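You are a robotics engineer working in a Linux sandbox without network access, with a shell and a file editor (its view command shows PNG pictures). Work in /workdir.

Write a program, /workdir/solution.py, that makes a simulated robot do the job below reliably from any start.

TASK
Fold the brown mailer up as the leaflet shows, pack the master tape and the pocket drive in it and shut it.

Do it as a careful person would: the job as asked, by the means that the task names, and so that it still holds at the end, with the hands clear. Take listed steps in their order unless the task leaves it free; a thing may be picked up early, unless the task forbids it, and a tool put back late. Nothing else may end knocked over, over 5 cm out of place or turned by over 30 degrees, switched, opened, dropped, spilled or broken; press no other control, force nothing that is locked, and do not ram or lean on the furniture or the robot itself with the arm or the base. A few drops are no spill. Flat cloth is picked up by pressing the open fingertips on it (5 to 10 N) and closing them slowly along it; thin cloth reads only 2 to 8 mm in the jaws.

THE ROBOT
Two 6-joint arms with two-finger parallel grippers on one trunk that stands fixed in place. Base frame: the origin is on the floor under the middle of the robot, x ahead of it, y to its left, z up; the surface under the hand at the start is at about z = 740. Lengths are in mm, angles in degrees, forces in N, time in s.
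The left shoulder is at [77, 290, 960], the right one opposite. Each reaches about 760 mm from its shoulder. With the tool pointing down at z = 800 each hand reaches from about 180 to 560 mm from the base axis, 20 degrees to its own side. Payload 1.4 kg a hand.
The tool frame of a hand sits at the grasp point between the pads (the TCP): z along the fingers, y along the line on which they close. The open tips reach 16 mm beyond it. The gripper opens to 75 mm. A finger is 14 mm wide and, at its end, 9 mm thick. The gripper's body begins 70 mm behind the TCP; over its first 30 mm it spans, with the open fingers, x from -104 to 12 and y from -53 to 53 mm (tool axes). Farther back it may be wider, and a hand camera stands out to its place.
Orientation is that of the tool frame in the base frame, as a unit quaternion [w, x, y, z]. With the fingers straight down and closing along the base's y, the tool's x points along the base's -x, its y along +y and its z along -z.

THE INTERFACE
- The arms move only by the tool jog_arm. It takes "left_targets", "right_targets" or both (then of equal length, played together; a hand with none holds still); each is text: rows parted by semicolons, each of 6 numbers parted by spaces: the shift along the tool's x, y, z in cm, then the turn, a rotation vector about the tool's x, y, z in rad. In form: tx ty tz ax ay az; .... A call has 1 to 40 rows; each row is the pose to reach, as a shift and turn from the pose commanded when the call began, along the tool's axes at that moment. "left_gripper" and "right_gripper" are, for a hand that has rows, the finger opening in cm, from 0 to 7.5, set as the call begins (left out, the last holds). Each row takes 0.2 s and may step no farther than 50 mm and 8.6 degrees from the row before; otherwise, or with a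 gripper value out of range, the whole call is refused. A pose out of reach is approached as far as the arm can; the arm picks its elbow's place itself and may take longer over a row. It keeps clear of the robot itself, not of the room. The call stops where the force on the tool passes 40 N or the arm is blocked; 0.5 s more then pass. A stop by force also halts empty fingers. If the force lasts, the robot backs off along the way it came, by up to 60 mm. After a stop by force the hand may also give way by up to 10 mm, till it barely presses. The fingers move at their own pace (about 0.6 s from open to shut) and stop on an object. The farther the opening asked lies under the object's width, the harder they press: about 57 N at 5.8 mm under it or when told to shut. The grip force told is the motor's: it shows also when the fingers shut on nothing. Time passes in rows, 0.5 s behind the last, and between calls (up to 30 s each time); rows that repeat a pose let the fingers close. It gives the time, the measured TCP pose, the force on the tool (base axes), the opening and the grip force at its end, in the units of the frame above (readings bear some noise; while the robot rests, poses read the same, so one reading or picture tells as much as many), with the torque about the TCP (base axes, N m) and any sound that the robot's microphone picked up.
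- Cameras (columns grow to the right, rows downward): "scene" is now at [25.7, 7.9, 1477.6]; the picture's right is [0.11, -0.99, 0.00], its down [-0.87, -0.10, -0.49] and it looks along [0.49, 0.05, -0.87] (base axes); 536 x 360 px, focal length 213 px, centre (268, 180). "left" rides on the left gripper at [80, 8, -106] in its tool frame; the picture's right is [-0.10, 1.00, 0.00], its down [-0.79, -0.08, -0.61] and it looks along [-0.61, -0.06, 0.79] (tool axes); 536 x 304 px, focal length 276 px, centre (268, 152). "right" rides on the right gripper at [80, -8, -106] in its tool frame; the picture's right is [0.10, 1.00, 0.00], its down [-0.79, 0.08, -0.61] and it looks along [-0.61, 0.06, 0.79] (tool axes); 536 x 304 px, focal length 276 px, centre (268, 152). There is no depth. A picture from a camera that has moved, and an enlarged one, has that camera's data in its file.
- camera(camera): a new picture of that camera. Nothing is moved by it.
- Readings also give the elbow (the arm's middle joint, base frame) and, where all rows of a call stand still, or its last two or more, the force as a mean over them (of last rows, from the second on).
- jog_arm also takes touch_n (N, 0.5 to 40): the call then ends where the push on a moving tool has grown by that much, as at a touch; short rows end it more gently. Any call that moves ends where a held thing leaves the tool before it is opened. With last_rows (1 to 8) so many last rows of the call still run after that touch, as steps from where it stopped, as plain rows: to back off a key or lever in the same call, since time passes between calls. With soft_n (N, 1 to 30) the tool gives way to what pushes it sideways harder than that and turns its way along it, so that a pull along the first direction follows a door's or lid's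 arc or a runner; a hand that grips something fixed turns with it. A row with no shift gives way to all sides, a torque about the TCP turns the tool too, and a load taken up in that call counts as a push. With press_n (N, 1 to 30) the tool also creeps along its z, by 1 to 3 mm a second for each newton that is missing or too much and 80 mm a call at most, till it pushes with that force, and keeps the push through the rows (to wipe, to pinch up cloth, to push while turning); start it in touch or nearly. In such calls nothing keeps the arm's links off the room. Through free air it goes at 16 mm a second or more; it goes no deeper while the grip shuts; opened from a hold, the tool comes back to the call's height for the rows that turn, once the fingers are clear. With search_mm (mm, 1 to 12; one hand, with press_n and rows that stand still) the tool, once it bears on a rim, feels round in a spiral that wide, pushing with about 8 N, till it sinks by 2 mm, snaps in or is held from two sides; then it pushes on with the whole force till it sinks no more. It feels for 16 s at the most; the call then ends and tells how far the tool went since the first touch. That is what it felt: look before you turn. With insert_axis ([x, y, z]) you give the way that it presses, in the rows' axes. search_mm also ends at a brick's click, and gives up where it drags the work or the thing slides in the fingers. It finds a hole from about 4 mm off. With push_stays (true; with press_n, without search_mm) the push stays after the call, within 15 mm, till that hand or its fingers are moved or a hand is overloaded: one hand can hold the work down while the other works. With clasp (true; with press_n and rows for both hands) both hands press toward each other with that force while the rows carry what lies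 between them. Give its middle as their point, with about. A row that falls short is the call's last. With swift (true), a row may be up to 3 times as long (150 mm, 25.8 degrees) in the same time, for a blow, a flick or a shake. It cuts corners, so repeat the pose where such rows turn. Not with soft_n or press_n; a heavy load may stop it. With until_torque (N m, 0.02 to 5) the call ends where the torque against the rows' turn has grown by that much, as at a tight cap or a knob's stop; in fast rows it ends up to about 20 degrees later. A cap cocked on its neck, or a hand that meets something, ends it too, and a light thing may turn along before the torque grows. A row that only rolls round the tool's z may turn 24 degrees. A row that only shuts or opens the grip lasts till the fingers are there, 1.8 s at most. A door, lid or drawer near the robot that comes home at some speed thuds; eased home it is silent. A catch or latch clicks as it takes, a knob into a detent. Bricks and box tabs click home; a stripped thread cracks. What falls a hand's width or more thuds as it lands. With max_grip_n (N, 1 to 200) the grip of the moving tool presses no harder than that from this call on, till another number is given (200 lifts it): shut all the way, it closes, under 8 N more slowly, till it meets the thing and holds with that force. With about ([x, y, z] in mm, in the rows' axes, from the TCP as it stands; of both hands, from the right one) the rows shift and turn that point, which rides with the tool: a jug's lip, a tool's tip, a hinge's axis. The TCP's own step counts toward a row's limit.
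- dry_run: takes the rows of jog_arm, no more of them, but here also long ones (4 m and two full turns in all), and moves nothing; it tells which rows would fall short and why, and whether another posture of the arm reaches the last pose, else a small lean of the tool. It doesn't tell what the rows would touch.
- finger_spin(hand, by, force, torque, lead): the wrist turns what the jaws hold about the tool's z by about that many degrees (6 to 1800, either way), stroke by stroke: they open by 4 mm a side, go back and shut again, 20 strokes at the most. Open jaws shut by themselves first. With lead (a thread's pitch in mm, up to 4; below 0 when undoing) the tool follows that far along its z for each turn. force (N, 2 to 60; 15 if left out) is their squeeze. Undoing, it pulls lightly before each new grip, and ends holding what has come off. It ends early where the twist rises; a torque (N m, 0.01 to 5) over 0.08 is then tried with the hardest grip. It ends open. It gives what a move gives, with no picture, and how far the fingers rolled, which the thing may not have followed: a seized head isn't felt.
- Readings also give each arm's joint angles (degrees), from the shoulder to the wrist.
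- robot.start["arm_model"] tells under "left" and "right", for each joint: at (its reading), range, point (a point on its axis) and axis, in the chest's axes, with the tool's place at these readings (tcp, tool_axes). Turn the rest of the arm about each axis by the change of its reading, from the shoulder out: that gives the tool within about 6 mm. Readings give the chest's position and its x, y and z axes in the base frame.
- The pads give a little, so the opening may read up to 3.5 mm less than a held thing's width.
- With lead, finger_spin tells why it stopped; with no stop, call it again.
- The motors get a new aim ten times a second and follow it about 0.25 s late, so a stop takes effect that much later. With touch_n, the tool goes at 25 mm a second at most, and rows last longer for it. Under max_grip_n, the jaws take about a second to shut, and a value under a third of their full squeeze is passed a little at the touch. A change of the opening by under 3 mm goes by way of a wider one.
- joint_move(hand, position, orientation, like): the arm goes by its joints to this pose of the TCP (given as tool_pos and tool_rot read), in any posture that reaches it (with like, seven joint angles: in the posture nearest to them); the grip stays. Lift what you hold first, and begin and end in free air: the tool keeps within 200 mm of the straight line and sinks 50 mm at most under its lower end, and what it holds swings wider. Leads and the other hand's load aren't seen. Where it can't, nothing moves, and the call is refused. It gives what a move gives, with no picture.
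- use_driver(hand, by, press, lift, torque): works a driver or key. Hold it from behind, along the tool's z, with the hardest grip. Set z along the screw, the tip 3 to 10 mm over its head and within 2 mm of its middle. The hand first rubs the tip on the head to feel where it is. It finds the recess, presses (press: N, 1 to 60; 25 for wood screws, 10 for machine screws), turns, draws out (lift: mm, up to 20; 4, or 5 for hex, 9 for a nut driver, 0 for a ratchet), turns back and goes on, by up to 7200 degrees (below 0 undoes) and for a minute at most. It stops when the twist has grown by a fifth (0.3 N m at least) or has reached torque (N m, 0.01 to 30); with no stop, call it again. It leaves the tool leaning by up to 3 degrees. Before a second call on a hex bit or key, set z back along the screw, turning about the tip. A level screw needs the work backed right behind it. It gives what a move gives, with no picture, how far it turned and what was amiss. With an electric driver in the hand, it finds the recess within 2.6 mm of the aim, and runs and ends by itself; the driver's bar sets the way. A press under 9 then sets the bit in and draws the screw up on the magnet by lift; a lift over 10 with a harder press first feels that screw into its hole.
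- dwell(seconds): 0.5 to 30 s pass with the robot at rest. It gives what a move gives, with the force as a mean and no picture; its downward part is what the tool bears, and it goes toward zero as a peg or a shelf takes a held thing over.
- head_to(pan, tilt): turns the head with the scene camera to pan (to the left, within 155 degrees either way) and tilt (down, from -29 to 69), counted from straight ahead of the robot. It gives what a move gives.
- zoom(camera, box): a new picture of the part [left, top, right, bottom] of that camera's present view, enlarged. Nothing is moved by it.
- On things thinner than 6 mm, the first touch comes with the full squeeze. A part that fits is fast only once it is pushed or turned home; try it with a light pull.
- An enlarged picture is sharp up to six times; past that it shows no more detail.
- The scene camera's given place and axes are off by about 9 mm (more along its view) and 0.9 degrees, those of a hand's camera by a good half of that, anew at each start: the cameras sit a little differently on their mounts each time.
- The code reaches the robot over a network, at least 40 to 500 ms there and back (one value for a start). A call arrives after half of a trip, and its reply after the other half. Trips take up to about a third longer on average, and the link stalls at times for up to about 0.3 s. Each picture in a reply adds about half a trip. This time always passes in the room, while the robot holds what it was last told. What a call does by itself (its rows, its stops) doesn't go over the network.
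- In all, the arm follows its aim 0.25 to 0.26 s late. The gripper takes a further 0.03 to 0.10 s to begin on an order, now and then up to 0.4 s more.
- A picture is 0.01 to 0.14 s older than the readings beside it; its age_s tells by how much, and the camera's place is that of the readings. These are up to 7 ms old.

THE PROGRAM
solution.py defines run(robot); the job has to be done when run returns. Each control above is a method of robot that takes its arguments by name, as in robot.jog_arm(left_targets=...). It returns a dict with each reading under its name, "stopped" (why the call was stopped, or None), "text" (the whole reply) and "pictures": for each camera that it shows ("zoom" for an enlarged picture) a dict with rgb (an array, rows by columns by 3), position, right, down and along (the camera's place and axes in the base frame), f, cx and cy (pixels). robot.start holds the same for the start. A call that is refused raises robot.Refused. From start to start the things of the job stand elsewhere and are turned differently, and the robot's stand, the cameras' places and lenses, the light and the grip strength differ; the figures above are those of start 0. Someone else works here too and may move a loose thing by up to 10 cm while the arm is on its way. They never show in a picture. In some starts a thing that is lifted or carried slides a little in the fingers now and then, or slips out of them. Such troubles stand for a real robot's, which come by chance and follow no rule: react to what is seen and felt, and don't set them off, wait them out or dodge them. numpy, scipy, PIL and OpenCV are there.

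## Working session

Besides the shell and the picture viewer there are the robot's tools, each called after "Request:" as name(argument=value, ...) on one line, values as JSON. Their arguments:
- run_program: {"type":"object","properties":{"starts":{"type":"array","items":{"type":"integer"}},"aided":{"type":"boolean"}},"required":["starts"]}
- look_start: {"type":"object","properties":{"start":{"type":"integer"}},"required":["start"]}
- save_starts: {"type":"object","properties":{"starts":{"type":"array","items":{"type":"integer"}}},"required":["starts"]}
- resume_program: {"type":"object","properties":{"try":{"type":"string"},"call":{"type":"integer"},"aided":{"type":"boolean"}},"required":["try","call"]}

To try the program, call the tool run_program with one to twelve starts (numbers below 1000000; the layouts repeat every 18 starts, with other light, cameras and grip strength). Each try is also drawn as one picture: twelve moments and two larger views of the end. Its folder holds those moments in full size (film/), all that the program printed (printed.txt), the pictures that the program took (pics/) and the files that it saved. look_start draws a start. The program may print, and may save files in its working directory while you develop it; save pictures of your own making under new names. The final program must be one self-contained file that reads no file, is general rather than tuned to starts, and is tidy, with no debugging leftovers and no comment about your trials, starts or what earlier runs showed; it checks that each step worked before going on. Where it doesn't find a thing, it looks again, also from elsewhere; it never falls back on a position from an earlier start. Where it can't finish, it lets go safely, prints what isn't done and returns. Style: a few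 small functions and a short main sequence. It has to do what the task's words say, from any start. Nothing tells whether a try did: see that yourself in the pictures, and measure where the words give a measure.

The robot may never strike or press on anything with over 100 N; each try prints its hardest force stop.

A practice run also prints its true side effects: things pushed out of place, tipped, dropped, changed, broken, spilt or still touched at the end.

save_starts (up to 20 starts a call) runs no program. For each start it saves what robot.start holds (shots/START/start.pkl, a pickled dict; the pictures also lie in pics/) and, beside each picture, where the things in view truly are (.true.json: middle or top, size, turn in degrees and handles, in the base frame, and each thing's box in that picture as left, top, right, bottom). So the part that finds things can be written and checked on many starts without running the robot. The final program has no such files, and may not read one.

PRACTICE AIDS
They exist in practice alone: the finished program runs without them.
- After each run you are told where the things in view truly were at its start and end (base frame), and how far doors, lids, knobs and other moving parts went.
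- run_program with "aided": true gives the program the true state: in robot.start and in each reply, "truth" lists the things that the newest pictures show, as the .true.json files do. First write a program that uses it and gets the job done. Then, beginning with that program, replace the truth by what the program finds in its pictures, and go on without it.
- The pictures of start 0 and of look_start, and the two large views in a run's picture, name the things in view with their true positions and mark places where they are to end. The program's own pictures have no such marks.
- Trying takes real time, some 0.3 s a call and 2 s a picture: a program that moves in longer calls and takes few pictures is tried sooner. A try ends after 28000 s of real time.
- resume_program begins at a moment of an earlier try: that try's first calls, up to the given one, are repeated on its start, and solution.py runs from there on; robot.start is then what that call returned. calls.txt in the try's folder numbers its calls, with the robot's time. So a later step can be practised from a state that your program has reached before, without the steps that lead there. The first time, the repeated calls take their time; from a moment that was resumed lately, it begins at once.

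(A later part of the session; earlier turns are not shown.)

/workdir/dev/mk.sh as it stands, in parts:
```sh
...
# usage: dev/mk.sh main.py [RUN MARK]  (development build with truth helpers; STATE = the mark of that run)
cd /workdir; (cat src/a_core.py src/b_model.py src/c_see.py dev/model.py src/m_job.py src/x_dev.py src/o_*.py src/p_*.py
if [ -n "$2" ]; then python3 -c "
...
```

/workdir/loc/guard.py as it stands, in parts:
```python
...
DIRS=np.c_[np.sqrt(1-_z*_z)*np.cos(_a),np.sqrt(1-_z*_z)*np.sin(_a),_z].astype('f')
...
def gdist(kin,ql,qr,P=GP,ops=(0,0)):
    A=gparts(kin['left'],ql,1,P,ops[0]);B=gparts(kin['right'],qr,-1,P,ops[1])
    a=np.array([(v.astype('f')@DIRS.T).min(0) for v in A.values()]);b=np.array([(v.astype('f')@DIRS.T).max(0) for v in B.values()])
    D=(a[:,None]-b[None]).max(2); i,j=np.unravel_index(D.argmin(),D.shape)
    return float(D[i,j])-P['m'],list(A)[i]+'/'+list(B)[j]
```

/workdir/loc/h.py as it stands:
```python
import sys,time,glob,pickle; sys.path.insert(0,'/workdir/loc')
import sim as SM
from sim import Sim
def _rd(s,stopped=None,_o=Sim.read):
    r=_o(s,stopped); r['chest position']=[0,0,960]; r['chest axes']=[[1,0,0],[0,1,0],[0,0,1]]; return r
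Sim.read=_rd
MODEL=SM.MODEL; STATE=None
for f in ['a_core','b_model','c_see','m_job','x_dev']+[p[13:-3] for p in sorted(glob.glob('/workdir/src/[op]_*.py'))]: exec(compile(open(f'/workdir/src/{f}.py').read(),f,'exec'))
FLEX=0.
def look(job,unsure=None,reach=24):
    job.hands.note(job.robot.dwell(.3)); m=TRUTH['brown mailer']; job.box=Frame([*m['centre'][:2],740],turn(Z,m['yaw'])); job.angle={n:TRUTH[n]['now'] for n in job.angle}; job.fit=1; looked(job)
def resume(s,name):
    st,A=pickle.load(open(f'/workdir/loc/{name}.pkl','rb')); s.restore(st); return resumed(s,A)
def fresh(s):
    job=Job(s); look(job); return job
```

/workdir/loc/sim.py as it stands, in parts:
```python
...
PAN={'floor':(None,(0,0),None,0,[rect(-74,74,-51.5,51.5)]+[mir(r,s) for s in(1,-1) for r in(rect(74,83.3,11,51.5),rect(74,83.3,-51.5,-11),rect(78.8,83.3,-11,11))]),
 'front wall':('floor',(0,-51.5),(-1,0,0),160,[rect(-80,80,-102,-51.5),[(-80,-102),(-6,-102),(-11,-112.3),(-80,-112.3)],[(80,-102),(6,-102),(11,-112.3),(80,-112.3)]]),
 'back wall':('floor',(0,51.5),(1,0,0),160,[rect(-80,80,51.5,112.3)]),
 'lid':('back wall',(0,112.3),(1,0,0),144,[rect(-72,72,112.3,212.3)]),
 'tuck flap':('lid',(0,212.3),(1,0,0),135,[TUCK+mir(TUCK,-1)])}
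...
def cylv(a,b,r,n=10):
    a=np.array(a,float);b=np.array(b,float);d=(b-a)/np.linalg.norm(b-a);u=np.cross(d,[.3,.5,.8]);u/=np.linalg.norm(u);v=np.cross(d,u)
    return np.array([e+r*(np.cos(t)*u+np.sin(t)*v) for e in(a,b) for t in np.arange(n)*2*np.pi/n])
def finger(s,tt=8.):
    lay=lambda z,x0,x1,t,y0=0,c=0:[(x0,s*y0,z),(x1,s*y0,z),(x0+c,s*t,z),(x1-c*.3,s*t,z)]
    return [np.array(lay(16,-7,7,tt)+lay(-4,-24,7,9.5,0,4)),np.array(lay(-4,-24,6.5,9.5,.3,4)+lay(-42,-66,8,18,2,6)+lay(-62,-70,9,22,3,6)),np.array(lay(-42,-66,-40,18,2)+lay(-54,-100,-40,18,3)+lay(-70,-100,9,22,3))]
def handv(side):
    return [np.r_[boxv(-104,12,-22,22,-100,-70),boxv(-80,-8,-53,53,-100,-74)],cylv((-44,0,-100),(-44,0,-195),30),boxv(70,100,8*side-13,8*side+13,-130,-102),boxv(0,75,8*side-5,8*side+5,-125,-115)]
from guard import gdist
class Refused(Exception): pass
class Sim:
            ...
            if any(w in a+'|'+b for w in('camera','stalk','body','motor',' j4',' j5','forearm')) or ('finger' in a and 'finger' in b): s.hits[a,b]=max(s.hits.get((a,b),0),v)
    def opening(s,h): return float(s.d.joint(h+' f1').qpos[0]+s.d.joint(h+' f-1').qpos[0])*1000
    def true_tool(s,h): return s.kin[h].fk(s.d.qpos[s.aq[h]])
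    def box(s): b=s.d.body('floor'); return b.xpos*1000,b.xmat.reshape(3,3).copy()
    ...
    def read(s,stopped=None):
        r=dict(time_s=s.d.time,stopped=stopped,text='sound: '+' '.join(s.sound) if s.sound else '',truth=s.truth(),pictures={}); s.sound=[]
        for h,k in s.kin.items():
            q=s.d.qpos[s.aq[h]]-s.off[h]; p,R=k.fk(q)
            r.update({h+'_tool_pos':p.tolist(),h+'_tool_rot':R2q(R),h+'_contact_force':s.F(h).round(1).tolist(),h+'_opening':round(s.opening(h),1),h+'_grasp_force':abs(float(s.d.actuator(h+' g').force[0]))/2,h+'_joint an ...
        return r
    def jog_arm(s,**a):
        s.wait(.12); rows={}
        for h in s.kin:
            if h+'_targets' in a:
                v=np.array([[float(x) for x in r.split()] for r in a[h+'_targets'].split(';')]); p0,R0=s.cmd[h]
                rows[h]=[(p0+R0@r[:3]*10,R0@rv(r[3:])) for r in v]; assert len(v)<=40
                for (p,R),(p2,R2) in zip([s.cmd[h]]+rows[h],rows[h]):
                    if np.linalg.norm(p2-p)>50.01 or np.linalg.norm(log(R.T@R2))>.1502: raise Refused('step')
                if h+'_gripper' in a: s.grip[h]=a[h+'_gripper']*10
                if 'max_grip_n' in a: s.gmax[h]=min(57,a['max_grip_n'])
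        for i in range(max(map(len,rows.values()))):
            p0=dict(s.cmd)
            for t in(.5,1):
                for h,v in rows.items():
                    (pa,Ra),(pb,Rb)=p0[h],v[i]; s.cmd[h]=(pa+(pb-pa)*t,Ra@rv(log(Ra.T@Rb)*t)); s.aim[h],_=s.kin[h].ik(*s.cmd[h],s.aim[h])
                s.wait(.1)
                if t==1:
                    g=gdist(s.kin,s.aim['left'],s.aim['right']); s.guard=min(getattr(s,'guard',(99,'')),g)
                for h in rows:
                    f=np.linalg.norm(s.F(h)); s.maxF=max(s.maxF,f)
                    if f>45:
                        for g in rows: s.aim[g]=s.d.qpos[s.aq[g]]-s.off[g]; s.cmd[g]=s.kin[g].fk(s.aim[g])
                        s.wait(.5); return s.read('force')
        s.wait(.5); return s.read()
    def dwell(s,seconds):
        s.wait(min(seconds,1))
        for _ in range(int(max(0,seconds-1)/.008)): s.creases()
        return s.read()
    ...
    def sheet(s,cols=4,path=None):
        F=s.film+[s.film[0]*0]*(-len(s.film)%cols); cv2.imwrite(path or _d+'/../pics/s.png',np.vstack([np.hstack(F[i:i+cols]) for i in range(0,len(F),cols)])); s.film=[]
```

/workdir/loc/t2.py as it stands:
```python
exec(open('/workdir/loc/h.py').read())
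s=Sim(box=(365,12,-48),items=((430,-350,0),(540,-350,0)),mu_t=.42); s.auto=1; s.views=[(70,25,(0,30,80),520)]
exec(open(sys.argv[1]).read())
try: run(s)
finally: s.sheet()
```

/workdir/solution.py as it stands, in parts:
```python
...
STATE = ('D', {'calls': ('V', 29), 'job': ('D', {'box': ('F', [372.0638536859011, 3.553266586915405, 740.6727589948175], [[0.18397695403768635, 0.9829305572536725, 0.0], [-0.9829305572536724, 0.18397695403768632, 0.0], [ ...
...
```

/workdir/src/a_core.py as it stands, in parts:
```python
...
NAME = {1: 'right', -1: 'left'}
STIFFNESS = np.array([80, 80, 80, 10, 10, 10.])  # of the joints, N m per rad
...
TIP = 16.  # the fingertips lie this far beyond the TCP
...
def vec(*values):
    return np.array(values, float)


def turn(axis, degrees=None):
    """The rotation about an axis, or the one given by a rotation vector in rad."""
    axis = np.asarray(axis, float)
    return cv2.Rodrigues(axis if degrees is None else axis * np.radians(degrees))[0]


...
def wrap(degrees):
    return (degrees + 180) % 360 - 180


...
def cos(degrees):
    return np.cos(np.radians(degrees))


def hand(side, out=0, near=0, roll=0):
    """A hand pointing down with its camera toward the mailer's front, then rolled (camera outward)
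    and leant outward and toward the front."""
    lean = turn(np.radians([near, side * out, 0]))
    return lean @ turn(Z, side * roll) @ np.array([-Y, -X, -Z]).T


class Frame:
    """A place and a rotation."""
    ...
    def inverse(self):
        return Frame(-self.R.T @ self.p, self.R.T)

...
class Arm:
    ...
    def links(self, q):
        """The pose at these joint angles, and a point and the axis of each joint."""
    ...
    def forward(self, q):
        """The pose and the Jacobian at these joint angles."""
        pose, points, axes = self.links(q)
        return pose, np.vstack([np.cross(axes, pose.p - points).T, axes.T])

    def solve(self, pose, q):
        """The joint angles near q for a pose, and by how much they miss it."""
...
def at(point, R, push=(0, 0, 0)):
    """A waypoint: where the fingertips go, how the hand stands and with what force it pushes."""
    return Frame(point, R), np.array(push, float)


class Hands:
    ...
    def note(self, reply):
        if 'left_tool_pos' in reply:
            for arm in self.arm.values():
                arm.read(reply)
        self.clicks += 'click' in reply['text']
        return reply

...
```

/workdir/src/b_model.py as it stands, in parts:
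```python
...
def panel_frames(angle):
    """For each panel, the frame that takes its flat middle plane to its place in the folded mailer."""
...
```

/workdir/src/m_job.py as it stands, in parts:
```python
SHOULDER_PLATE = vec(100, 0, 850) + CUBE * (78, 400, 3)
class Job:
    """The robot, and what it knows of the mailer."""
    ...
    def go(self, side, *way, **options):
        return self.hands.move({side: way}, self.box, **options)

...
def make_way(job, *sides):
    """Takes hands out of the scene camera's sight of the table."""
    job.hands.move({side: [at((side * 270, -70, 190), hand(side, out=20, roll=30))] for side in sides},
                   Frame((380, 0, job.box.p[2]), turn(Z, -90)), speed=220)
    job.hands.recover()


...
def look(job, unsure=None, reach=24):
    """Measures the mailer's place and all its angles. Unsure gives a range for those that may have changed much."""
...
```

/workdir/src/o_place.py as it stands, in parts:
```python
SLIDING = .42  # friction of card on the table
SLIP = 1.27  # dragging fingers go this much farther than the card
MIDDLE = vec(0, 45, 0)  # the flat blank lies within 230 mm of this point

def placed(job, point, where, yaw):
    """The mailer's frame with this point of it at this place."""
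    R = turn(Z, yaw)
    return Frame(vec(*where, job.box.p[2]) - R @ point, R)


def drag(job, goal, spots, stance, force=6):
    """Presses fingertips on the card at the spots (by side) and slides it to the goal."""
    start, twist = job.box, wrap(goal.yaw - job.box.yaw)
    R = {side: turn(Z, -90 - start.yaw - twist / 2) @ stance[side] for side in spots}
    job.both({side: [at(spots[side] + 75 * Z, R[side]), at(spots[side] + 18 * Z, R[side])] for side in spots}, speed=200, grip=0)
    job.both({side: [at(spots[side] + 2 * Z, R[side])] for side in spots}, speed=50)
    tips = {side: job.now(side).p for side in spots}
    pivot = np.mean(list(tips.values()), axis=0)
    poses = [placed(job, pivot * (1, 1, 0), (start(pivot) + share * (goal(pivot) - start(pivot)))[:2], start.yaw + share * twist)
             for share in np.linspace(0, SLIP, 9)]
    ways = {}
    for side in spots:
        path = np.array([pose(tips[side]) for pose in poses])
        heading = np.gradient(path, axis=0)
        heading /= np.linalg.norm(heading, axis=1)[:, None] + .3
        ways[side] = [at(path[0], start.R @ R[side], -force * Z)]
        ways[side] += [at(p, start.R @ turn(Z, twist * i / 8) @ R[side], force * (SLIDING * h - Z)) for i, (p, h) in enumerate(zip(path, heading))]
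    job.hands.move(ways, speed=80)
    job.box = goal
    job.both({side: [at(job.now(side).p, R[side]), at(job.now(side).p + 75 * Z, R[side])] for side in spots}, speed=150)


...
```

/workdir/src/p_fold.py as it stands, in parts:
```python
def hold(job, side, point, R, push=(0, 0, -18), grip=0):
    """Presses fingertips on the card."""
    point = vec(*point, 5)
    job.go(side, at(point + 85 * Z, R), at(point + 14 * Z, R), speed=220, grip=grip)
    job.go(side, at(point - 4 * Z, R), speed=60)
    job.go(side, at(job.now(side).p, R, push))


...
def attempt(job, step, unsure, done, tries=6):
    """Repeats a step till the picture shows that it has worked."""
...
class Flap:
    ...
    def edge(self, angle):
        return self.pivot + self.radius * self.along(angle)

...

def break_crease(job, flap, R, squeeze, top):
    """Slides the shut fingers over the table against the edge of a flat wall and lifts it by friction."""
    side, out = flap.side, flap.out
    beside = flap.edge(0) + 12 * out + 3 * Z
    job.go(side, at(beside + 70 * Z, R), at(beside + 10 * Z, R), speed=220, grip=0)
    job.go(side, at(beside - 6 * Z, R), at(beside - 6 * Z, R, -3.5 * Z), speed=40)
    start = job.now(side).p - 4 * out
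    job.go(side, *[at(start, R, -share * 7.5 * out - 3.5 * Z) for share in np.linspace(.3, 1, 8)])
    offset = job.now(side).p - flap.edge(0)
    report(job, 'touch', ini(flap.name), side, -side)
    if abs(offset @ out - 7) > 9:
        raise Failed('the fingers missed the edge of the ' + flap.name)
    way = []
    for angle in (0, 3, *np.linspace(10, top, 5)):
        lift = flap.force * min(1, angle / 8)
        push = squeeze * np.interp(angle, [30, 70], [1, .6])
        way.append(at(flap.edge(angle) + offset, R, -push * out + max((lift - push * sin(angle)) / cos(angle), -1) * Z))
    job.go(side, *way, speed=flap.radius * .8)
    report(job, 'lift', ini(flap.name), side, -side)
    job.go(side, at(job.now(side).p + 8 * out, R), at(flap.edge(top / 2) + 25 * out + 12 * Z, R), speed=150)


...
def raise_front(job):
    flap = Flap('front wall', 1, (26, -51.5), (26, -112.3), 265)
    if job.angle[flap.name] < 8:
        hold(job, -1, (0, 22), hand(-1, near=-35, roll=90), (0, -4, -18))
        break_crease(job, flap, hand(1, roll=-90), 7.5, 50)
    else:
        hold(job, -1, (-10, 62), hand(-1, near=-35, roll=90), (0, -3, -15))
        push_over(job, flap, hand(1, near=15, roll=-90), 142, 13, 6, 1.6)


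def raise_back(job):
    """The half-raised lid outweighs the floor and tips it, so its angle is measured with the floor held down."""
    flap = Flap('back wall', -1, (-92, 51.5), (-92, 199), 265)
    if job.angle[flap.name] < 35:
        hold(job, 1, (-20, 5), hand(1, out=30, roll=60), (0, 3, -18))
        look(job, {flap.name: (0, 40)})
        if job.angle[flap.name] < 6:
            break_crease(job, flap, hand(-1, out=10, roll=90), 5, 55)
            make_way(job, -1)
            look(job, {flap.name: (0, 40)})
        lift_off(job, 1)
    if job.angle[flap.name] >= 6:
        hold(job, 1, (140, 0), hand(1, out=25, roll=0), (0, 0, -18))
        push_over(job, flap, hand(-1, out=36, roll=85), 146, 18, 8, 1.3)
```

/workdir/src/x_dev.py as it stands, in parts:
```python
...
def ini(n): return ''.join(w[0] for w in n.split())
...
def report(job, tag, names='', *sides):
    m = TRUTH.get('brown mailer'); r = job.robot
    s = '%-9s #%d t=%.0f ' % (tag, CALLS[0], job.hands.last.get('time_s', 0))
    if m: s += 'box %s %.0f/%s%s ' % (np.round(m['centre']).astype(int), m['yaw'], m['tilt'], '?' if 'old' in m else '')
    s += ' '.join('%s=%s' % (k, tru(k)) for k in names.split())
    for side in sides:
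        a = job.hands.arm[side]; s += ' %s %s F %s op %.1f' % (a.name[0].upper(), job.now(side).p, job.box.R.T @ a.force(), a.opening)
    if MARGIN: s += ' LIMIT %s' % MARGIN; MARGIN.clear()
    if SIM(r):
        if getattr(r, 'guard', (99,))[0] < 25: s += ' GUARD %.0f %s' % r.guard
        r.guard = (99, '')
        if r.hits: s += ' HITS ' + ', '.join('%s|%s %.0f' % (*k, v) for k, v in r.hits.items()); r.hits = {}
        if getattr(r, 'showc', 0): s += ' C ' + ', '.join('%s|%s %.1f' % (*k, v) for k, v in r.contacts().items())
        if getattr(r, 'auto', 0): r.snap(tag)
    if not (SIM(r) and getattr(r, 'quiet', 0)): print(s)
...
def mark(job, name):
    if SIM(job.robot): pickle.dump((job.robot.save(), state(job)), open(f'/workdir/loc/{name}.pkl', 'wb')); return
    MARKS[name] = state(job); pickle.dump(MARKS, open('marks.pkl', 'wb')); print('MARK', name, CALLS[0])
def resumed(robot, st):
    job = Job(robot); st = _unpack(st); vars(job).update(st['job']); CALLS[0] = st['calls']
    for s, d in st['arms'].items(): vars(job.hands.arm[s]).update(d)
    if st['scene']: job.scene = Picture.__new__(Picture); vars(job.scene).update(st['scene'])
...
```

```bash
cd /workdir; head -c 2600 runs/032_start12/printed.txt | cut -c1-260; cat dev/sheet.py; ls runs/032_start12 | head -40
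```

```text
dragged   #33 t=67 box [369  16 742] -60/0 
look      #37 fit 0.89 box [362.6  17.4 740.7] -60.0 err [-6.4  1.4] -0.0 tilt 0 
dragged   #41 t=83 box [365  14 741] -55/0 
look      #43 fit 0.89 box [359.5  14.9 740.7] -54.3 err [-5.5  0.9] 0.7 tilt 0 
dragged   #47 t=97 box [364  11 741] -52/0 
look      #49 fit 0.90 box [358.2  12.3 740.7] -51.5 err [-5.8  1.3] 0.5 tilt 0 
touch     #55 t=115 box [364  11 741] -52/0 fw=0 R [  28.1 -119.6   -2.1] F [-0.2  7.3 -3.6] op 0.3 L [ 2.4 19.9  3.4] F [  1.1  -3.  -17.1] op 0.0
lift      #56 t=118 box [364  11 741] -52/0 fw=50 R [ 29.5 -98.   44.4] F [ 0.   5.9 -0.4] op 0.3 L [ 2.5 20.1  3.6] F [  1.   -3.  -17.1] op 0.0
look      #60 fit 0.86 box [358.5  12.1 740.7] -51.3 err [-5.5  1.1] 0.7 tilt 0 fw=22(22)
over      #66 t=149 box [365  11 741] -52/0 fw=139 l=0 llw=0 R [ 28.5 -14.9  34.9] F [-0.3  4.  -6.2] op 0.3 L [-6.6 61.8  3. ] F [  0.7  -2.2 -14.2] op 0.0 LIMIT {'left': (0, [26.0, 64.0, 45.0, 88.0, 59.0, -30.0])}
rest      #67 t=151 box [365  11 741] -52/0 fw=82 l=0 llw=0 R [ 24.8 -85.3  78.7] F [ 0.4 -0.8  1.9] op 0.3 L [-6.6 61.7  3. ] F [  0.7  -2.2 -14.1] op 0.0
look      #70 fit 0.81 box [358.1  11.8 740.7] -51.3 err [-5.9  0.8] 0.7 tilt 0 fw=81(82?)
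MARK front 70
look      #74 fit 0.70 box [358.2  11.8 740.7] -51.3 err [-5.8  0.8] 0.7 tilt 0 fw=81(82)
touch     #77 t=173 box [364  11 741] -52/0 bw=0 L [-90.8 204.9  -1.4] F [-0.4 -6.9 -3.5] op 0.0 R [-19.2   4.3   5.9] F [ -0.1   2.5 -18. ] op 0.3 LIMIT {'left': (4, [26.0, 64.0, 44.0, 88.0, 59.0, -30.0])}
lift      #78 t=176 box [364  11 741] -52/0 bw=0 L [-98.6 119.8 112.9] F [-0.1 -0.1  1. ] op 0.0 R [-19.2   4.4   5.9] F [ -0.1   2.5 -18. ] op 0.3
look      #81 fit 0.71 box [358.3  11.9 740.7] -51.3 err [-5.7  0.9] 0.7 tilt 0 fw=81(82)
look      #85 fit 0.83 box [358.4  11.9 740.7] -51.3 err [-5.6  0.9] 0.7 tilt 0 fw=81(82?)
look      #89 fit 0.73 box [358.2  11.9 740.7] -51.3 err [-5.8  0.9] 0.7 tilt 0 fw=81(82)
touch     #92 t=204 box [364  11 741] -52/0 bw=0 L [-91.5 204.2  -1.5] F [-0.4 -6.8 -3.6] op 0.0 R [-17.4   7.9   5.8] F [ -0.1   2.4 -17.9] op 0.3
lift      #93 t=207 box [364  11 741] -52/0 bw=6 L [-99.9 121.1 113.7] F [ 0.2 -0.7  0.6] op 0.0 R [-17.3   8.    5.7] F [ -0.1   2.4 -17.9] op 0.3
look      #96 fit 0.74 box [358.4  12.  740.7] -51.3 err [-5.6  1. ] 0.7 tilt 0 fw=81(82) bw=5(6)
look      #100 fit 0.81 box [359.8  12.2 740.7] -51.1 err [-5.2  1.2] 0.9 tilt 5 fw=88(82?)
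look      #104 fit 0.75 box [358.3  12.  740.7] -51.3 err [-5.7  1. ] 0.7 tilt 0 fw=81(81) bw=5(6)
touch     #107 t=235 box [364  11 741] -52/0 bw=5 L [-92.2 203
import sys,glob
from PIL import Image,ImageDraw
def sheet(fs,out,cols=3,sc=1.0):
    ims=[Image.open(f).convert('RGB') for f in fs]
    w=int(max(i.width for i in ims)*sc);h=int(max(i.height for i in ims)*sc)
    W=Image.new('RGB',(w*cols,h*((len(ims)+cols-1)//cols)))
    for i,(im,f) in enumerate(zip(ims,fs)):
        im=im.resize((int(im.width*sc),int(im.height*sc)),Image.LANCZOS); ImageDraw.Draw(im).text((3,3),f.split('/')[-1],fill=(255,255,0))
        W.paste(im,((i%cols)*w,(i//cols)*h))
    W.save(out)
if __name__=='__main__':
    run=sorted(glob.glob(f'/workdir/runs/{sys.argv[1]}*'))[-1]
    pat=sys.argv[2] if len(sys.argv)>2 else ''
    fs=[f for f in sorted(glob.glob(run+'/pics/*.png')) if pat in f.split('/')[-1] and not f.split('/')[-1].startswith('000')]
    a=int(sys.argv[3]) if len(sys.argv)>3 else 0; b=int(sys.argv[4]) if len(sys.argv)>4 else 999
    sheet(fs[a:b],'/workdir/pics/s.png',int(sys.argv[5]) if len(sys.argv)>5 else 3,float(sys.argv[6]) if len(sys.argv)>6 else 1); print(len(fs))
calls.txt
film
film.png
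look037.pkl
look037.png
look043.pkl
look043.png
look049.pkl
look049.png
look060.pkl
look060.png
look070.pkl
look070.png
look074.pkl
look074.png
look081.pkl
look081.png
look085.pkl
look085.png
look089.pkl
look089.png
look096.pkl
look096.png
look100.pkl
look100.png
look104.pkl
look104.png
look111.pkl
look111.png
look122.pkl
look122.png
marks.pkl
pics
printed.txt
solution.py
```

View /workdir/runs/032_start12/film.png

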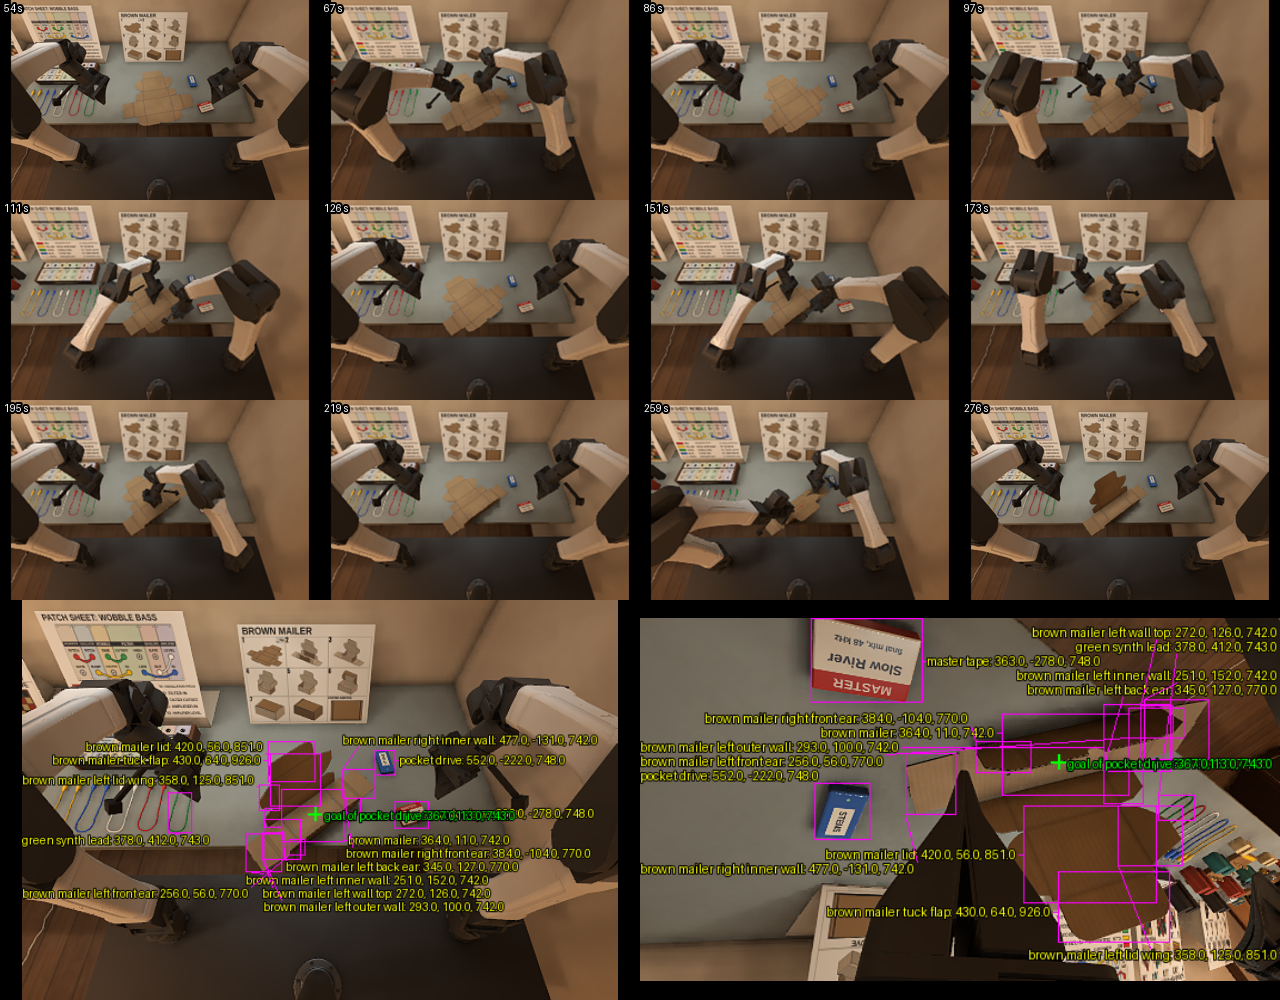

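```bash
cd /workdir; python3 -c "
import sys; sys.path.insert(0,'dev'); from sheet import sheet
sheet(['runs/032_start12/look070.png','runs/032_start12/look122.png'],'pics/s.png',2,1.2)"
```

```text
(no output)
```

View /workdir/pics/s.png

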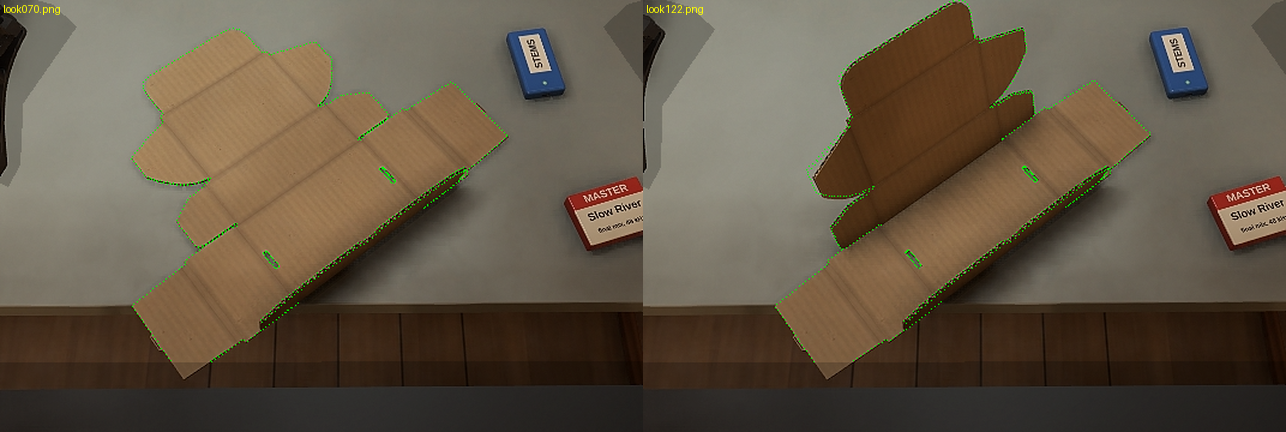

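```bash
cd /workdir
cat > loc/clear.py <<'E'
"""Clearance of a hand pose to the mailer's panels, the table, the plate and the other arm."""
exec(open('/workdir/loc/h.py').read())
from sim import finger,handv,PAN,cylv,Kin
from guard import DIRS,gdist
_s=Sim(); JOB=Job(_s); KIN=_s.kin
def sup(V): return (np.float32(V)@DIRS.T)
def cards(angle,skip=()):
    F=panel_frames(angle); out={}
    for n in PAN:
        P=np.concatenate(PAN[n][4]); out[ini(n) if n!='floor' else 'floor']=sup(F[n]([(x,y,z) for x,y in P for z in(-1.5,1.5)])).max(0)
    return out
def hand_parts(side,p,R,op=0):
    T=Frame(p,R)@Frame(-TIP*Z); parts={}
    for f in(1,-1):
        for i,V in enumerate(finger(f)): parts['f%d%s'%(i,'+-'[f<0])]=T(V+[0,f*op/2,0])
    for nm,V in zip(('body','motor','camera','stalk'),handv(-side)): parts[nm]=T(V)
    return parts
def ik(side,p,R,box,push=(0,0,0)):
    a=JOB.hands.arm[side]; q0=np.radians([25,50,55,75,60*(-1 if 0 else 1),0]); 
    q,miss=a.solve(box@Frame(p,R),a.q); tr=a.forward(q)[1][:3].T@(box.R@vec(*push))/1000/STIFFNESS
    m=np.degrees(np.minimum(q-a.limits[0],a.limits[1]-q)).min()
    return q,(m if miss<1 else -miss),tr
def clear(side,p,R,C,box,op=0,allow={},other=None,push=(0,0,0),table=True):
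    """least clearance and who; allow={panel: bonus mm} for finger parts"""
    parts=hand_parts(side,p,R,op); q,m,tr=ik(side,p,R,box,push); res=[(m*2,'ik')]
    J=box.inverse()(JOB.hands.arm[side].links(q)[1]); ax=JOB.hands.arm[side].links(q)[2]@box.R
    parts['j4']=cylv(J[3]-ax[3]*70,J[3]+ax[3]*70,30); parts['fore']=cylv(J[2],J[3],36)
    plate=sup(box.inverse()(SHOULDER_PLATE)).max(0); names=list(C); M=np.array([C[n] for n in names])
    for k,V in parts.items():
        lo=sup(V).min(0); D=(lo[None]-M).max(1)
        for n,d in zip(names,D): res.append((d+(allow.get(n,0) if k[0]=='f' and k!='fore' else 0)+(allow.get(n+'0',0) if k[:2]=='f0' else 0),k+'/'+n))
        if k[0]!='f' or k[1]!='0': res.append((V[:,2].min(),k+'/table'))
        if k[0]!='f' or k=='fore': res.append(((lo-plate).max(),k+'/plate'))
    if other is not None:
        g=gdist(KIN,*((other,q+tr) if side>0 else (q+tr,other))); res.append((g[0]-15,'guard '+g[1]))
    res.sort(); return res
def best(side,p,C,box,outs,nears,rolls,n=3,**k):
    L=[(clear(side,p,hand(side,o,ne,r),C,box,**k)[:2],(o,ne,r)) for o in outs for ne in nears for r in rolls]
    L.sort(key=lambda x:-x[0][0][0]); return '; '.join('%s %.0f %s'%(s,c[0][0],c[0][1]) for c,s in L[:n])
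def show(res,n=3): return ', '.join('%.0f %s'%r for r in res[:n])
BOX=Frame((375,0,740),turn(Z,-90))
E
cat > loc/c1.py <<'E'
exec(open('/workdir/loc/clear.py').read())
base={'front wall':81,'back wall':79}
for end,nm,extra in((1,'back',{}),(-1,'front',{'right back ear':75})):
  for e in (0,30,60,90,115,138):
    A={**base,**extra,f'right {nm} ear':e}; F=panel_frames(A)[f'right {nm} ear']; p=F((80+38,end*(51.5+14),-11))
    k=ini(f'right {nm} ear')
    print(nm,e,p,best(1,p,cards(A),BOX,(15,25,35,45),(-15,0,15,30),(-30,0,30,60,90,120),4,allow={k:8,k+'0':20,'floor0':20,'row0':20,'floor':8,'row':8}))
E
time python3 loc/c1.py
```

```text
back 0 [118.   65.   13.1] (45, -15, 0) 13 f1+/rbe; (35, -15, 0) 13 f1+/rbe; (35, -15, -30) 12 f2-/table; (25, -15, -30) 11 f1-/rbe
back 30 [118.4  44.9  17.1] (45, -15, 0) 18 f1+/rbe; (35, -15, -30) 16 f0-/rwt; (45, 0, -30) 14 f0-/rwt; (45, 0, 0) 14 f1+/rbe
back 60 [108.5  27.3  20.5] (45, 0, -30) 20 f1-/rwt; (45, 15, -30) 18 f1+/rbe; (45, 30, 0) 18 f1+/rbe; (45, 30, -30) 18 f1+/rbe
back 90 [91.  16.9 22.5] (45, 30, -30) 24 f1+/rbe; (45, 15, -30) 23 f1+/rbe; (35, 30, -30) 21 f1+/rbe; (45, 30, 0) 18 f2+/rlw
back 115 [73.9 15.8 22.7] (45, 30, -30) 23 body/rfe; (45, 15, 120) 22 f1-/rbe; (35, 30, -30) 21 body/rlw; (45, 15, 90) 19 f1-/rbe
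back 138 [59.1 21.2 21.7] (25, 15, 120) 20 f1-/rbe; (35, 15, 120) 19 body/rfe; (45, 15, 90) 18 body/rlw; (35, 30, 60) 17 body/fw
front 0 [118.  -64.6  13.6] (25, 30, 90) 15 f1-/rfe; (35, 30, 90) 15 f1-/rfe; (15, 30, 90) 15 f1-/fw; (45, 15, 120) 12 f1-/rfe
front 30 [118.4 -44.3  16.8] (25, 30, 120) 18 f1-/rfe; (35, 30, 120) 18 f0+/rwt; (45, 15, 120) 17 f0+/rwt; (45, 30, 90) 16 camera/table
front 60 [108.5 -26.6  19.6] (45, 30, 0) 22 f1+/rfe; (45, 15, -30) 21 f0-/rwt; (45, 15, 0) 20 f1+/rfe; (35, 15, -30) 19 f1+/rfe
front 90 [ 91.  -16.2  21.3] (35, 30, 0) 18 f0-/rbe; (45, 30, 0) 18 f0-/rbe; (35, 30, -30) 17 f0+/rbe; (45, 30, -30) 17 f0+/rbe
front 115 [ 73.9 -15.1  21.4] (45, 15, 60) 16 f1+/rfe; (35, 30, -30) 16 f1+/rfe; (45, 0, 90) 15 f1+/rfe; (45, 30, 0) 15 f1-/rbe
front 138 [ 59.1 -20.5  20.6] (45, 0, 90) 13 f1+/rfe; (45, 15, 60) 12 f1+/fw; (35, 15, 30) 12 f1+/rfe; (45, 15, 30) 12 f1-/rbe
real	0m8.391s
user	0m8.179s
sys	0m0.147s
```

```bash
cd /workdir; python3 - <<'E'
p='src/p_fold.py'; s=open(p).read()
s=s.replace('''def break_crease(job, flap, R, squeeze, top):
    """Slides the shut fingers over the table against the edge of a flat wall and lifts it by friction."""''','''def break_crease(job, flap, R, top, last, slant=(0, 0, 0)):
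    """Slides the shut fingers over the table against the edge of a flat wall and lifts it by friction."""''')
s=s.replace("-share * 7.5 * out - 3.5 * Z)","-share * 7.5 * (out + slant) - 3.5 * Z)")
s=s.replace("""        push = squeeze * np.interp(angle, [30, 70], [1, .6])
        way.append(at(flap.edge(angle) + offset, R, -push * out + max(""","""        push = np.interp(angle, [20, 55], [7.5, last])
        way.append(at(flap.edge(angle) + offset, R, -push * (out + cos(angle) * vec(*slant)) + max(""")
s=s.replace("hand(1, roll=-90), 7.5, 50)","hand(1, roll=-90), 50, 5.6)").replace("roll=90), 5, 55)","roll=90), 55, 4, -.3 * X)")
s=s.replace("hand(-1, near=-35, roll=90)","hand(-1, near=-38, roll=90)")
s+='''

def square_up(job, where):
    """Turns the mailer by its side flaps till its front faces the robot."""
    for _ in range(4):
        if abs(wrap(job.box.yaw + 90)) < 5 and np.linalg.norm(job.box.p[:2] - where) < 12:
            return
        stance = {side: turn(Z, (job.box.yaw + 90) / 2) @ hand(side, out=25, roll=30) for side in NAME}
        drag(job, placed(job, np.zeros(3), where, -90), {side: vec(side * 135, -5, 0) for side in NAME}, stance)
        report(job, 'dragged')
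        make_way(job, *NAME)
        look(job, reach=48)


EAR_STANCES = {'back': ([0, 60, 100], [(42, -10, -25), (45, 10, -30), (45, 28, -30)]),
               'front': ([0, 60, 130], [(40, 18, 100), (45, 15, 90), (45, 8, 80)])}


def fold_ear(job, side, end):
    """Pushes an ear round low down, so that its wall stays upright."""
    name, toward = '%s %s ear' % (NAME[side], end), 1 if end == 'back' else -1

    def behind(angle, gap=10, radius=36, force=0):
        frame = panel_frames({**job.angle, name: angle})[name]
        knots, stances = EAR_STANCES[end]
        R = hand(side, *(np.interp(angle, knots, column) for column in zip(*stances)))
        return at(frame((side * (80 + radius), toward * 65, -gap)), R, force * frame.R @ Z)
    start = job.angle[name]
    first = behind(start, 22, 85)[0]
    job.go(side, at(first.p + 70 * Z, first.R), at(first.p, first.R), behind(start, 22), speed=200, grip=0)
    job.go(side, *[behind(a, force=np.interp(a - start, [0, 15], [0, 3])) for a in np.linspace(start, 145, 14)], speed=45)
    job.hands.note(job.robot.dwell(seconds=3))
    report(job, 'ear', ini(name) + ' fw bw', side, -side)
    last = behind(145)[0]
    job.go(side, behind(130), behind(110), at(behind(110)[0].p + (side * 45, 0, 70), last.R), speed=150)
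    report(job, 'rest', ini(name) + ' fw bw', side, -side)


def fold_ears(job, side):
    hold(job, -side, (-side * 28, 0), hand(-side, out=32, roll=90), grip=56)
    for end in ('back', 'front'):
        if job.angle['%s %s ear' % (NAME[side], end)] < 68:
            fold_ear(job, side, end)
'''
open(p,'w').write(s)
E
cat > dev/m10.py <<'E'
def run(robot):
    job = resumed(robot, STATE) if STATE else resume(robot, 'back')
    square_up(job, (375, 0)); mark(job, 'square')
    for side in NAME:
        ears = {'%s %s ear' % (NAME[side], end): (0, 110) for end in ('back', 'front')}
        attempt(job, lambda job: fold_ears(job, side), ears, lambda: min(job.angle[n] for n in ears) > 68, 1); mark(job, 'ears' + NAME[side])
E
sed -i 's/s.views=.*/s.views=eval(os.environ.get("V","[(70,25,(0,30,80),520)]"))/; 1a import os' loc/t2.py
time V="[(20,35,(30,0,60),400)]" python3 loc/t2.py dev/m10.py
```

```text
dragged   #60 t=115 box [333  12 742] -103/0 
look      #64 fit 1.00 box [333.1  11.7 740. ] -103.1 err [0. 0.] 0.0 tilt 0 fw=81(81) bw=81(81)
dragged   #68 t=127 box [326   4 793] -95/82  HITS left body|left front ear 0
look      #70 fit 1.00 box [325.7   4.3 740. ] -95.3 err [0. 0.] 0.0 tilt 82 fw=82(82) bw=82(82)
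dragged   #74 t=136 box [377  -1 792] -88/78 
look      #76 fit 1.00 box [377.1  -1.1 740. ] -88.4 err [0. 0.] 0.0 tilt 81 fw=82(82) bw=81(81)
ear       #82 t=151 box [420 -58 784] -65/125 rbe=-0 fw=85 bw=124 R [68.5 22.  22.1] F [-13.8   7.9  -9.3] op -0.0 L [-68.2 -11.2   9.2] F [  2.1   1.3 -16.1] op 56.2 HITS left body|left inner wall 16
rest      #83 t=153 box [415 -60 786] -67/126 rbe=-0 fw=84 bw=124 R [120.1  15.9  87.2] F [ 3.2 -1.7  2.5] op -0.0 L [-67.7 -11.    9.2] F [  2.1   1.2 -15.9] op 56.3 HITS left body|left inner wall 6
ear       #86 t=162 box [412 -62 788] -69/126 rfe=0 fw=85 bw=124 R [ 52.1 -41.9  18.8] F [-1.3  0.2 -2.5] op -0.0 L [-67.7 -10.9   8.9] F [  2.2   1.2 -15.7] op 56.0 HITS left body|left inner wall 5
rest      #87 t=164 box [412 -62 788] -69/126 rfe=0 fw=85 bw=124 R [121.2 -19.3  85.2] F [ 2.  -1.   3.6] op -0.0 L [-67.7 -10.9   8.8] F [  2.2   1.2 -15.7] op 56.0 HITS left body|left inner wall 3
look      #90 fit 1.00 box [404.5 -72.7 740. ] -74.2 err [0. 0.] 0.0 tilt 92 fw=82(82) bw=92(92) lfe=36(36)Traceback (most recent call last):
  File "/workdir/loc/t2.py", line 5, in <module>
    try: run(s)
         ~~~^^^
  File "<string>", line 6, in run
  File "p_fold", line 29, in attempt
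Failed: the right back ear and the right front ear did not fold

real	0m18.891s
user	0m19.017s
sys	0m0.080s
```

View /workdir/pics/s.png

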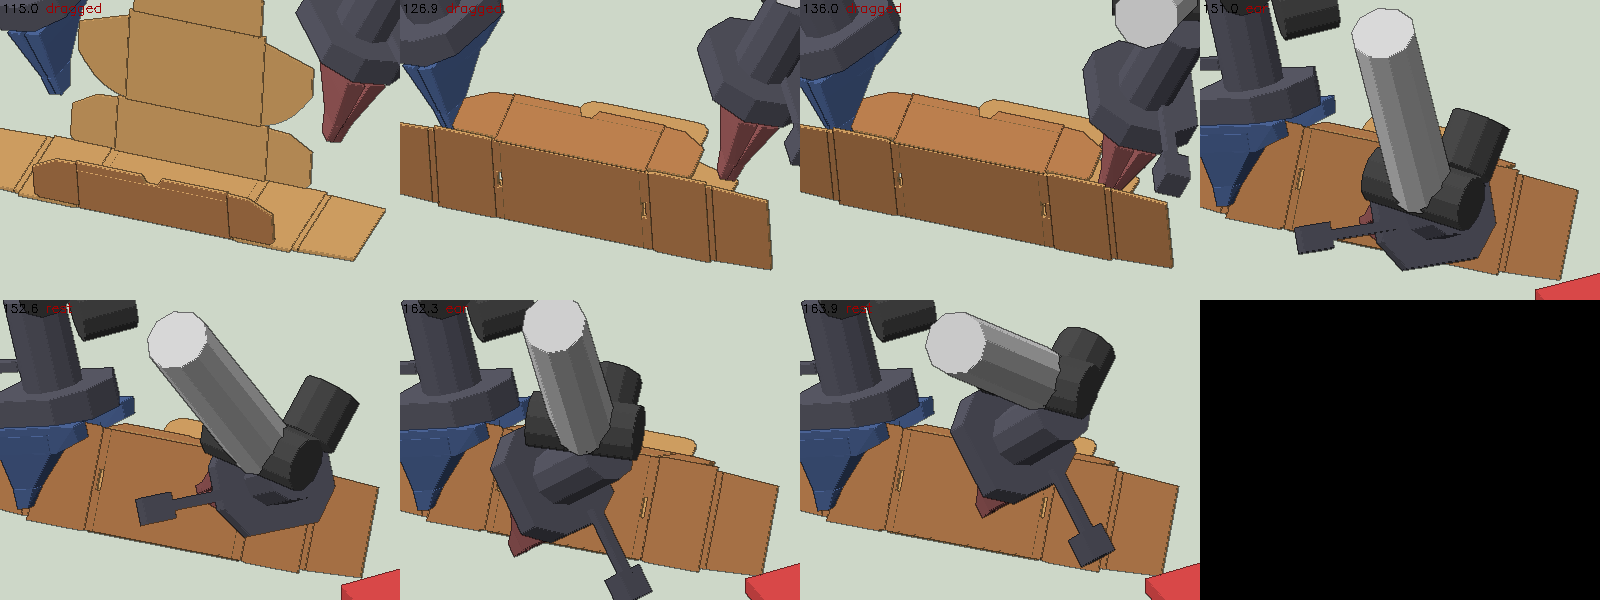

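```bash
cd /workdir; python3 - <<'E'
p='loc/sim.py'; s=open(p).read()
s=s.replace("from guard import gdist","from guard import gdist,DIRS")
s=s.replace("""                if t==1:
""","""                if t==1:
                    s.watch()
""")
s=s.replace("""    def opening(s,h)""","""    def watch(s):
        W={}
        for name,V in s.meshes.items():
            b=s.d.body(int(s.m.geom(name).bodyid[0])); k=name.split('#')[0]
            k=''.join(w[0] for w in k.split()) if k in PAN and k!='floor' else name.replace('left ','L.').replace('right ','R.') if name[:5] in('left ','right') and k not in PAN else k
            W.setdefault(k,[]).append(V@b.xmat.reshape(3,3).T+b.xpos*1000)
        P={k:np.float32(np.concatenate(v))@DIRS.T for k,v in W.items()}; hs=[k for k in P if k[1:2]=='.']; cs=[k for k in P if k not in hs]
        D=(np.array([P[k].min(0) for k in hs])[:,None]-np.array([P[k].max(0) for k in cs])[None]).max(2); near=s.__dict__.setdefault('near',{})
        for i,h in enumerate(hs):
            fin='finger' in h; key=h[:2]+('f' if fin else h[2:])
            for j,c in enumerate(cs):
                if D[i,j]<(3 if fin else 14) and not(fin and c=='floor'): near[key,c]=min(near.get((key,c),99),D[i,j])
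            z=np.concatenate(W[h])[:,2].min()-740
            if not fin and z<14: near[key,'table']=min(near.get((key,'table'),99),z)
    def opening(s,h)""")
open(p,'w').write(s)
p='src/x_dev.py'; s=open(p).read()
s=s.replace("""        if getattr(r, 'showc', 0)""","""        if getattr(r, 'near', 0): s += ' NEAR ' + ' '.join('%s|%s' % k + ('' if k[0][2:] == 'f' else ':%.0f' % v) for k, v in sorted(r.near.items())); r.near = {}
        if getattr(r, 'showc', 0)""")
open(p,'w').write(s)
p='src/p_fold.py'; s=open(p).read()
s=s.replace("hand(side, out=25, roll=30) for side in NAME}","hand(side, out=32, near=12, roll=0) for side in NAME}").replace("vec(side * 135, -5, 0)","vec(side * 135, -12, 0)")
s=s.replace("stance)\n        report(job, 'dragged')","stance, slip=1.05)\n        report(job, 'dragged')")
open(p,'w').write(s)
p='src/o_place.py'; s=open(p).read()
s=s.replace("stance, force=6)","stance, force=6, slip=1.27)").replace("np.linspace(0, SLIP, 9)","np.linspace(0, slip, 9)").replace("SLIP = 1.27  # dragging fingers go this much farther than the card\n","")
open(p,'w').write(s)
E
time V="[(20,35,(30,0,60),400)]" python3 loc/t2.py dev/m10.py 2>&1 | cut -c1-330
```

```text
dragged   #60 t=114 box [386  -1 742] -82/0  NEAR L.body|llw:11 L.f|low L.f|lwt R.f|riw R.f|row R.f|rwt
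look      #64 fit 1.00 box [385.7  -0.6 740. ] -82.2 err [0. 0.] 0.0 tilt 0 fw=81(81) bw=83(83)
dragged   #68 t=127 box [378  -1 742] -87/0  NEAR L.f|low L.f|lwt R.f|riw R.f|row R.f|rwt
look      #70 fit 1.00 box [378.1  -0.7 740. ] -87.0 err [0. 0.] 0.0 tilt 0 fw=81(81) bw=83(83)
ear       #76 t=142 box [377  -1 742] -88/0 rbe=141 fw=81 bw=73 R [66.7 35.  20.5] F [-7.   3.  -3.2] op -0.0 L [-30.2   2.6   6.7] F [  0.1  -0.  -18.1] op 56.0 HITS left j5|tuck flap 1 NEAR L.body|l:8 L.body|llw:9 L.body|tf:9 L.j5|tf:-1 R.body|table:14 R.f|rbe
rest      #77 t=143 box [377  -1 742] -88/0 rbe=81 fw=81 bw=77 R [120.1  13.9  85.3] F [ 3.1 -1.6  2.5] op -0.0 L [-30.2   2.6   6.7] F [  0.1  -0.  -18.1] op 56.0 NEAR L.body|l:11 L.body|llw:12 L.j5|tf:-0 R.body|rlw:13 R.f|rbe
ear       #80 t=153 box [377   0 742] -88/0 rfe=147 fw=81 bw=77 R [ 67.9 -37.   13.2] F [-6.1 -0.2 -4.4] op -0.0 L [-31.2   2.7   6.6] F [  0.3   0.  -18.3] op 56.0 NEAR L.body|l:11 L.body|llw:12 L.f|fw L.j5|tf:-0 R.f|rfe
rest      #81 t=155 box [377   0 742] -88/0 rfe=86 fw=81 bw=77 R [121.1 -19.5  85.5] F [ 2.  -1.   3.5] op -0.0 L [-31.2   2.7   6.6] F [  0.3   0.  -18.3] op 56.0 NEAR L.body|l:12 L.body|llw:12 L.j5|tf:-0 R.f|rfe
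look      #84 fit 1.00 box [377.    0.3 740. ] -88.0 err [0. 0.] 0.0 tilt 0 fw=81(81) bw=83(83) rfe=86(86) rbe=81(81)
ear       #90 t=173 box [376   0 742] -87/0 lbe=143 fw=81 bw=72 L [-66.1  36.2  20.7] F [ 7.3  2.8 -3.6] op -0.0 R [30.6  2.7  6.7] F [ -0.1  -0.  -18. ] op 56.0 HITS right j5|tuck flap 1 NEAR L.body|l:7 L.body|llw:8 L.body|tf:8 L.f|lbe L.j5|tf:-0 R.body|l:9 R.body|rlw:8 R.body|tf:9 R.j5|tf:-1
rest      #91 t=174 box [376   0 742] -87/0 lbe=83 fw=81 bw=76 L [-119.8   18.6   88.6] F [-3.6 -2.   2.6] op -0.0 R [30.6  2.7  6.7] F [ -0.1  -0.  -18. ] op 56.0 HITS right j5|tuck flap 1 NEAR L.body|llw:13 L.f|lbe R.body|l:13 R.body|rlw:14 R.j5|tf:-2
STOPPED force
FAILED a move was cut short
look      #97 fit 1.00 box [357.7 -19.9 740. ] -87.3 err [0. 0.] 0.0 tilt 0 fw=81(81) bw=83(83) rfe=86(86) rbe=81(81) lbe=83(83)
Traceback (most recent call last):
  File "/workdir/loc/t2.py", line 5, in <module>
    try: run(s)
         ~~~^^^
  File "<string>", line 6, in run
  File "p_fold", line 29, in attempt
Failed: the left back ear and the left front ear did not fold
real	0m39.155s
user	0m39.123s
sys	0m0.141s
```

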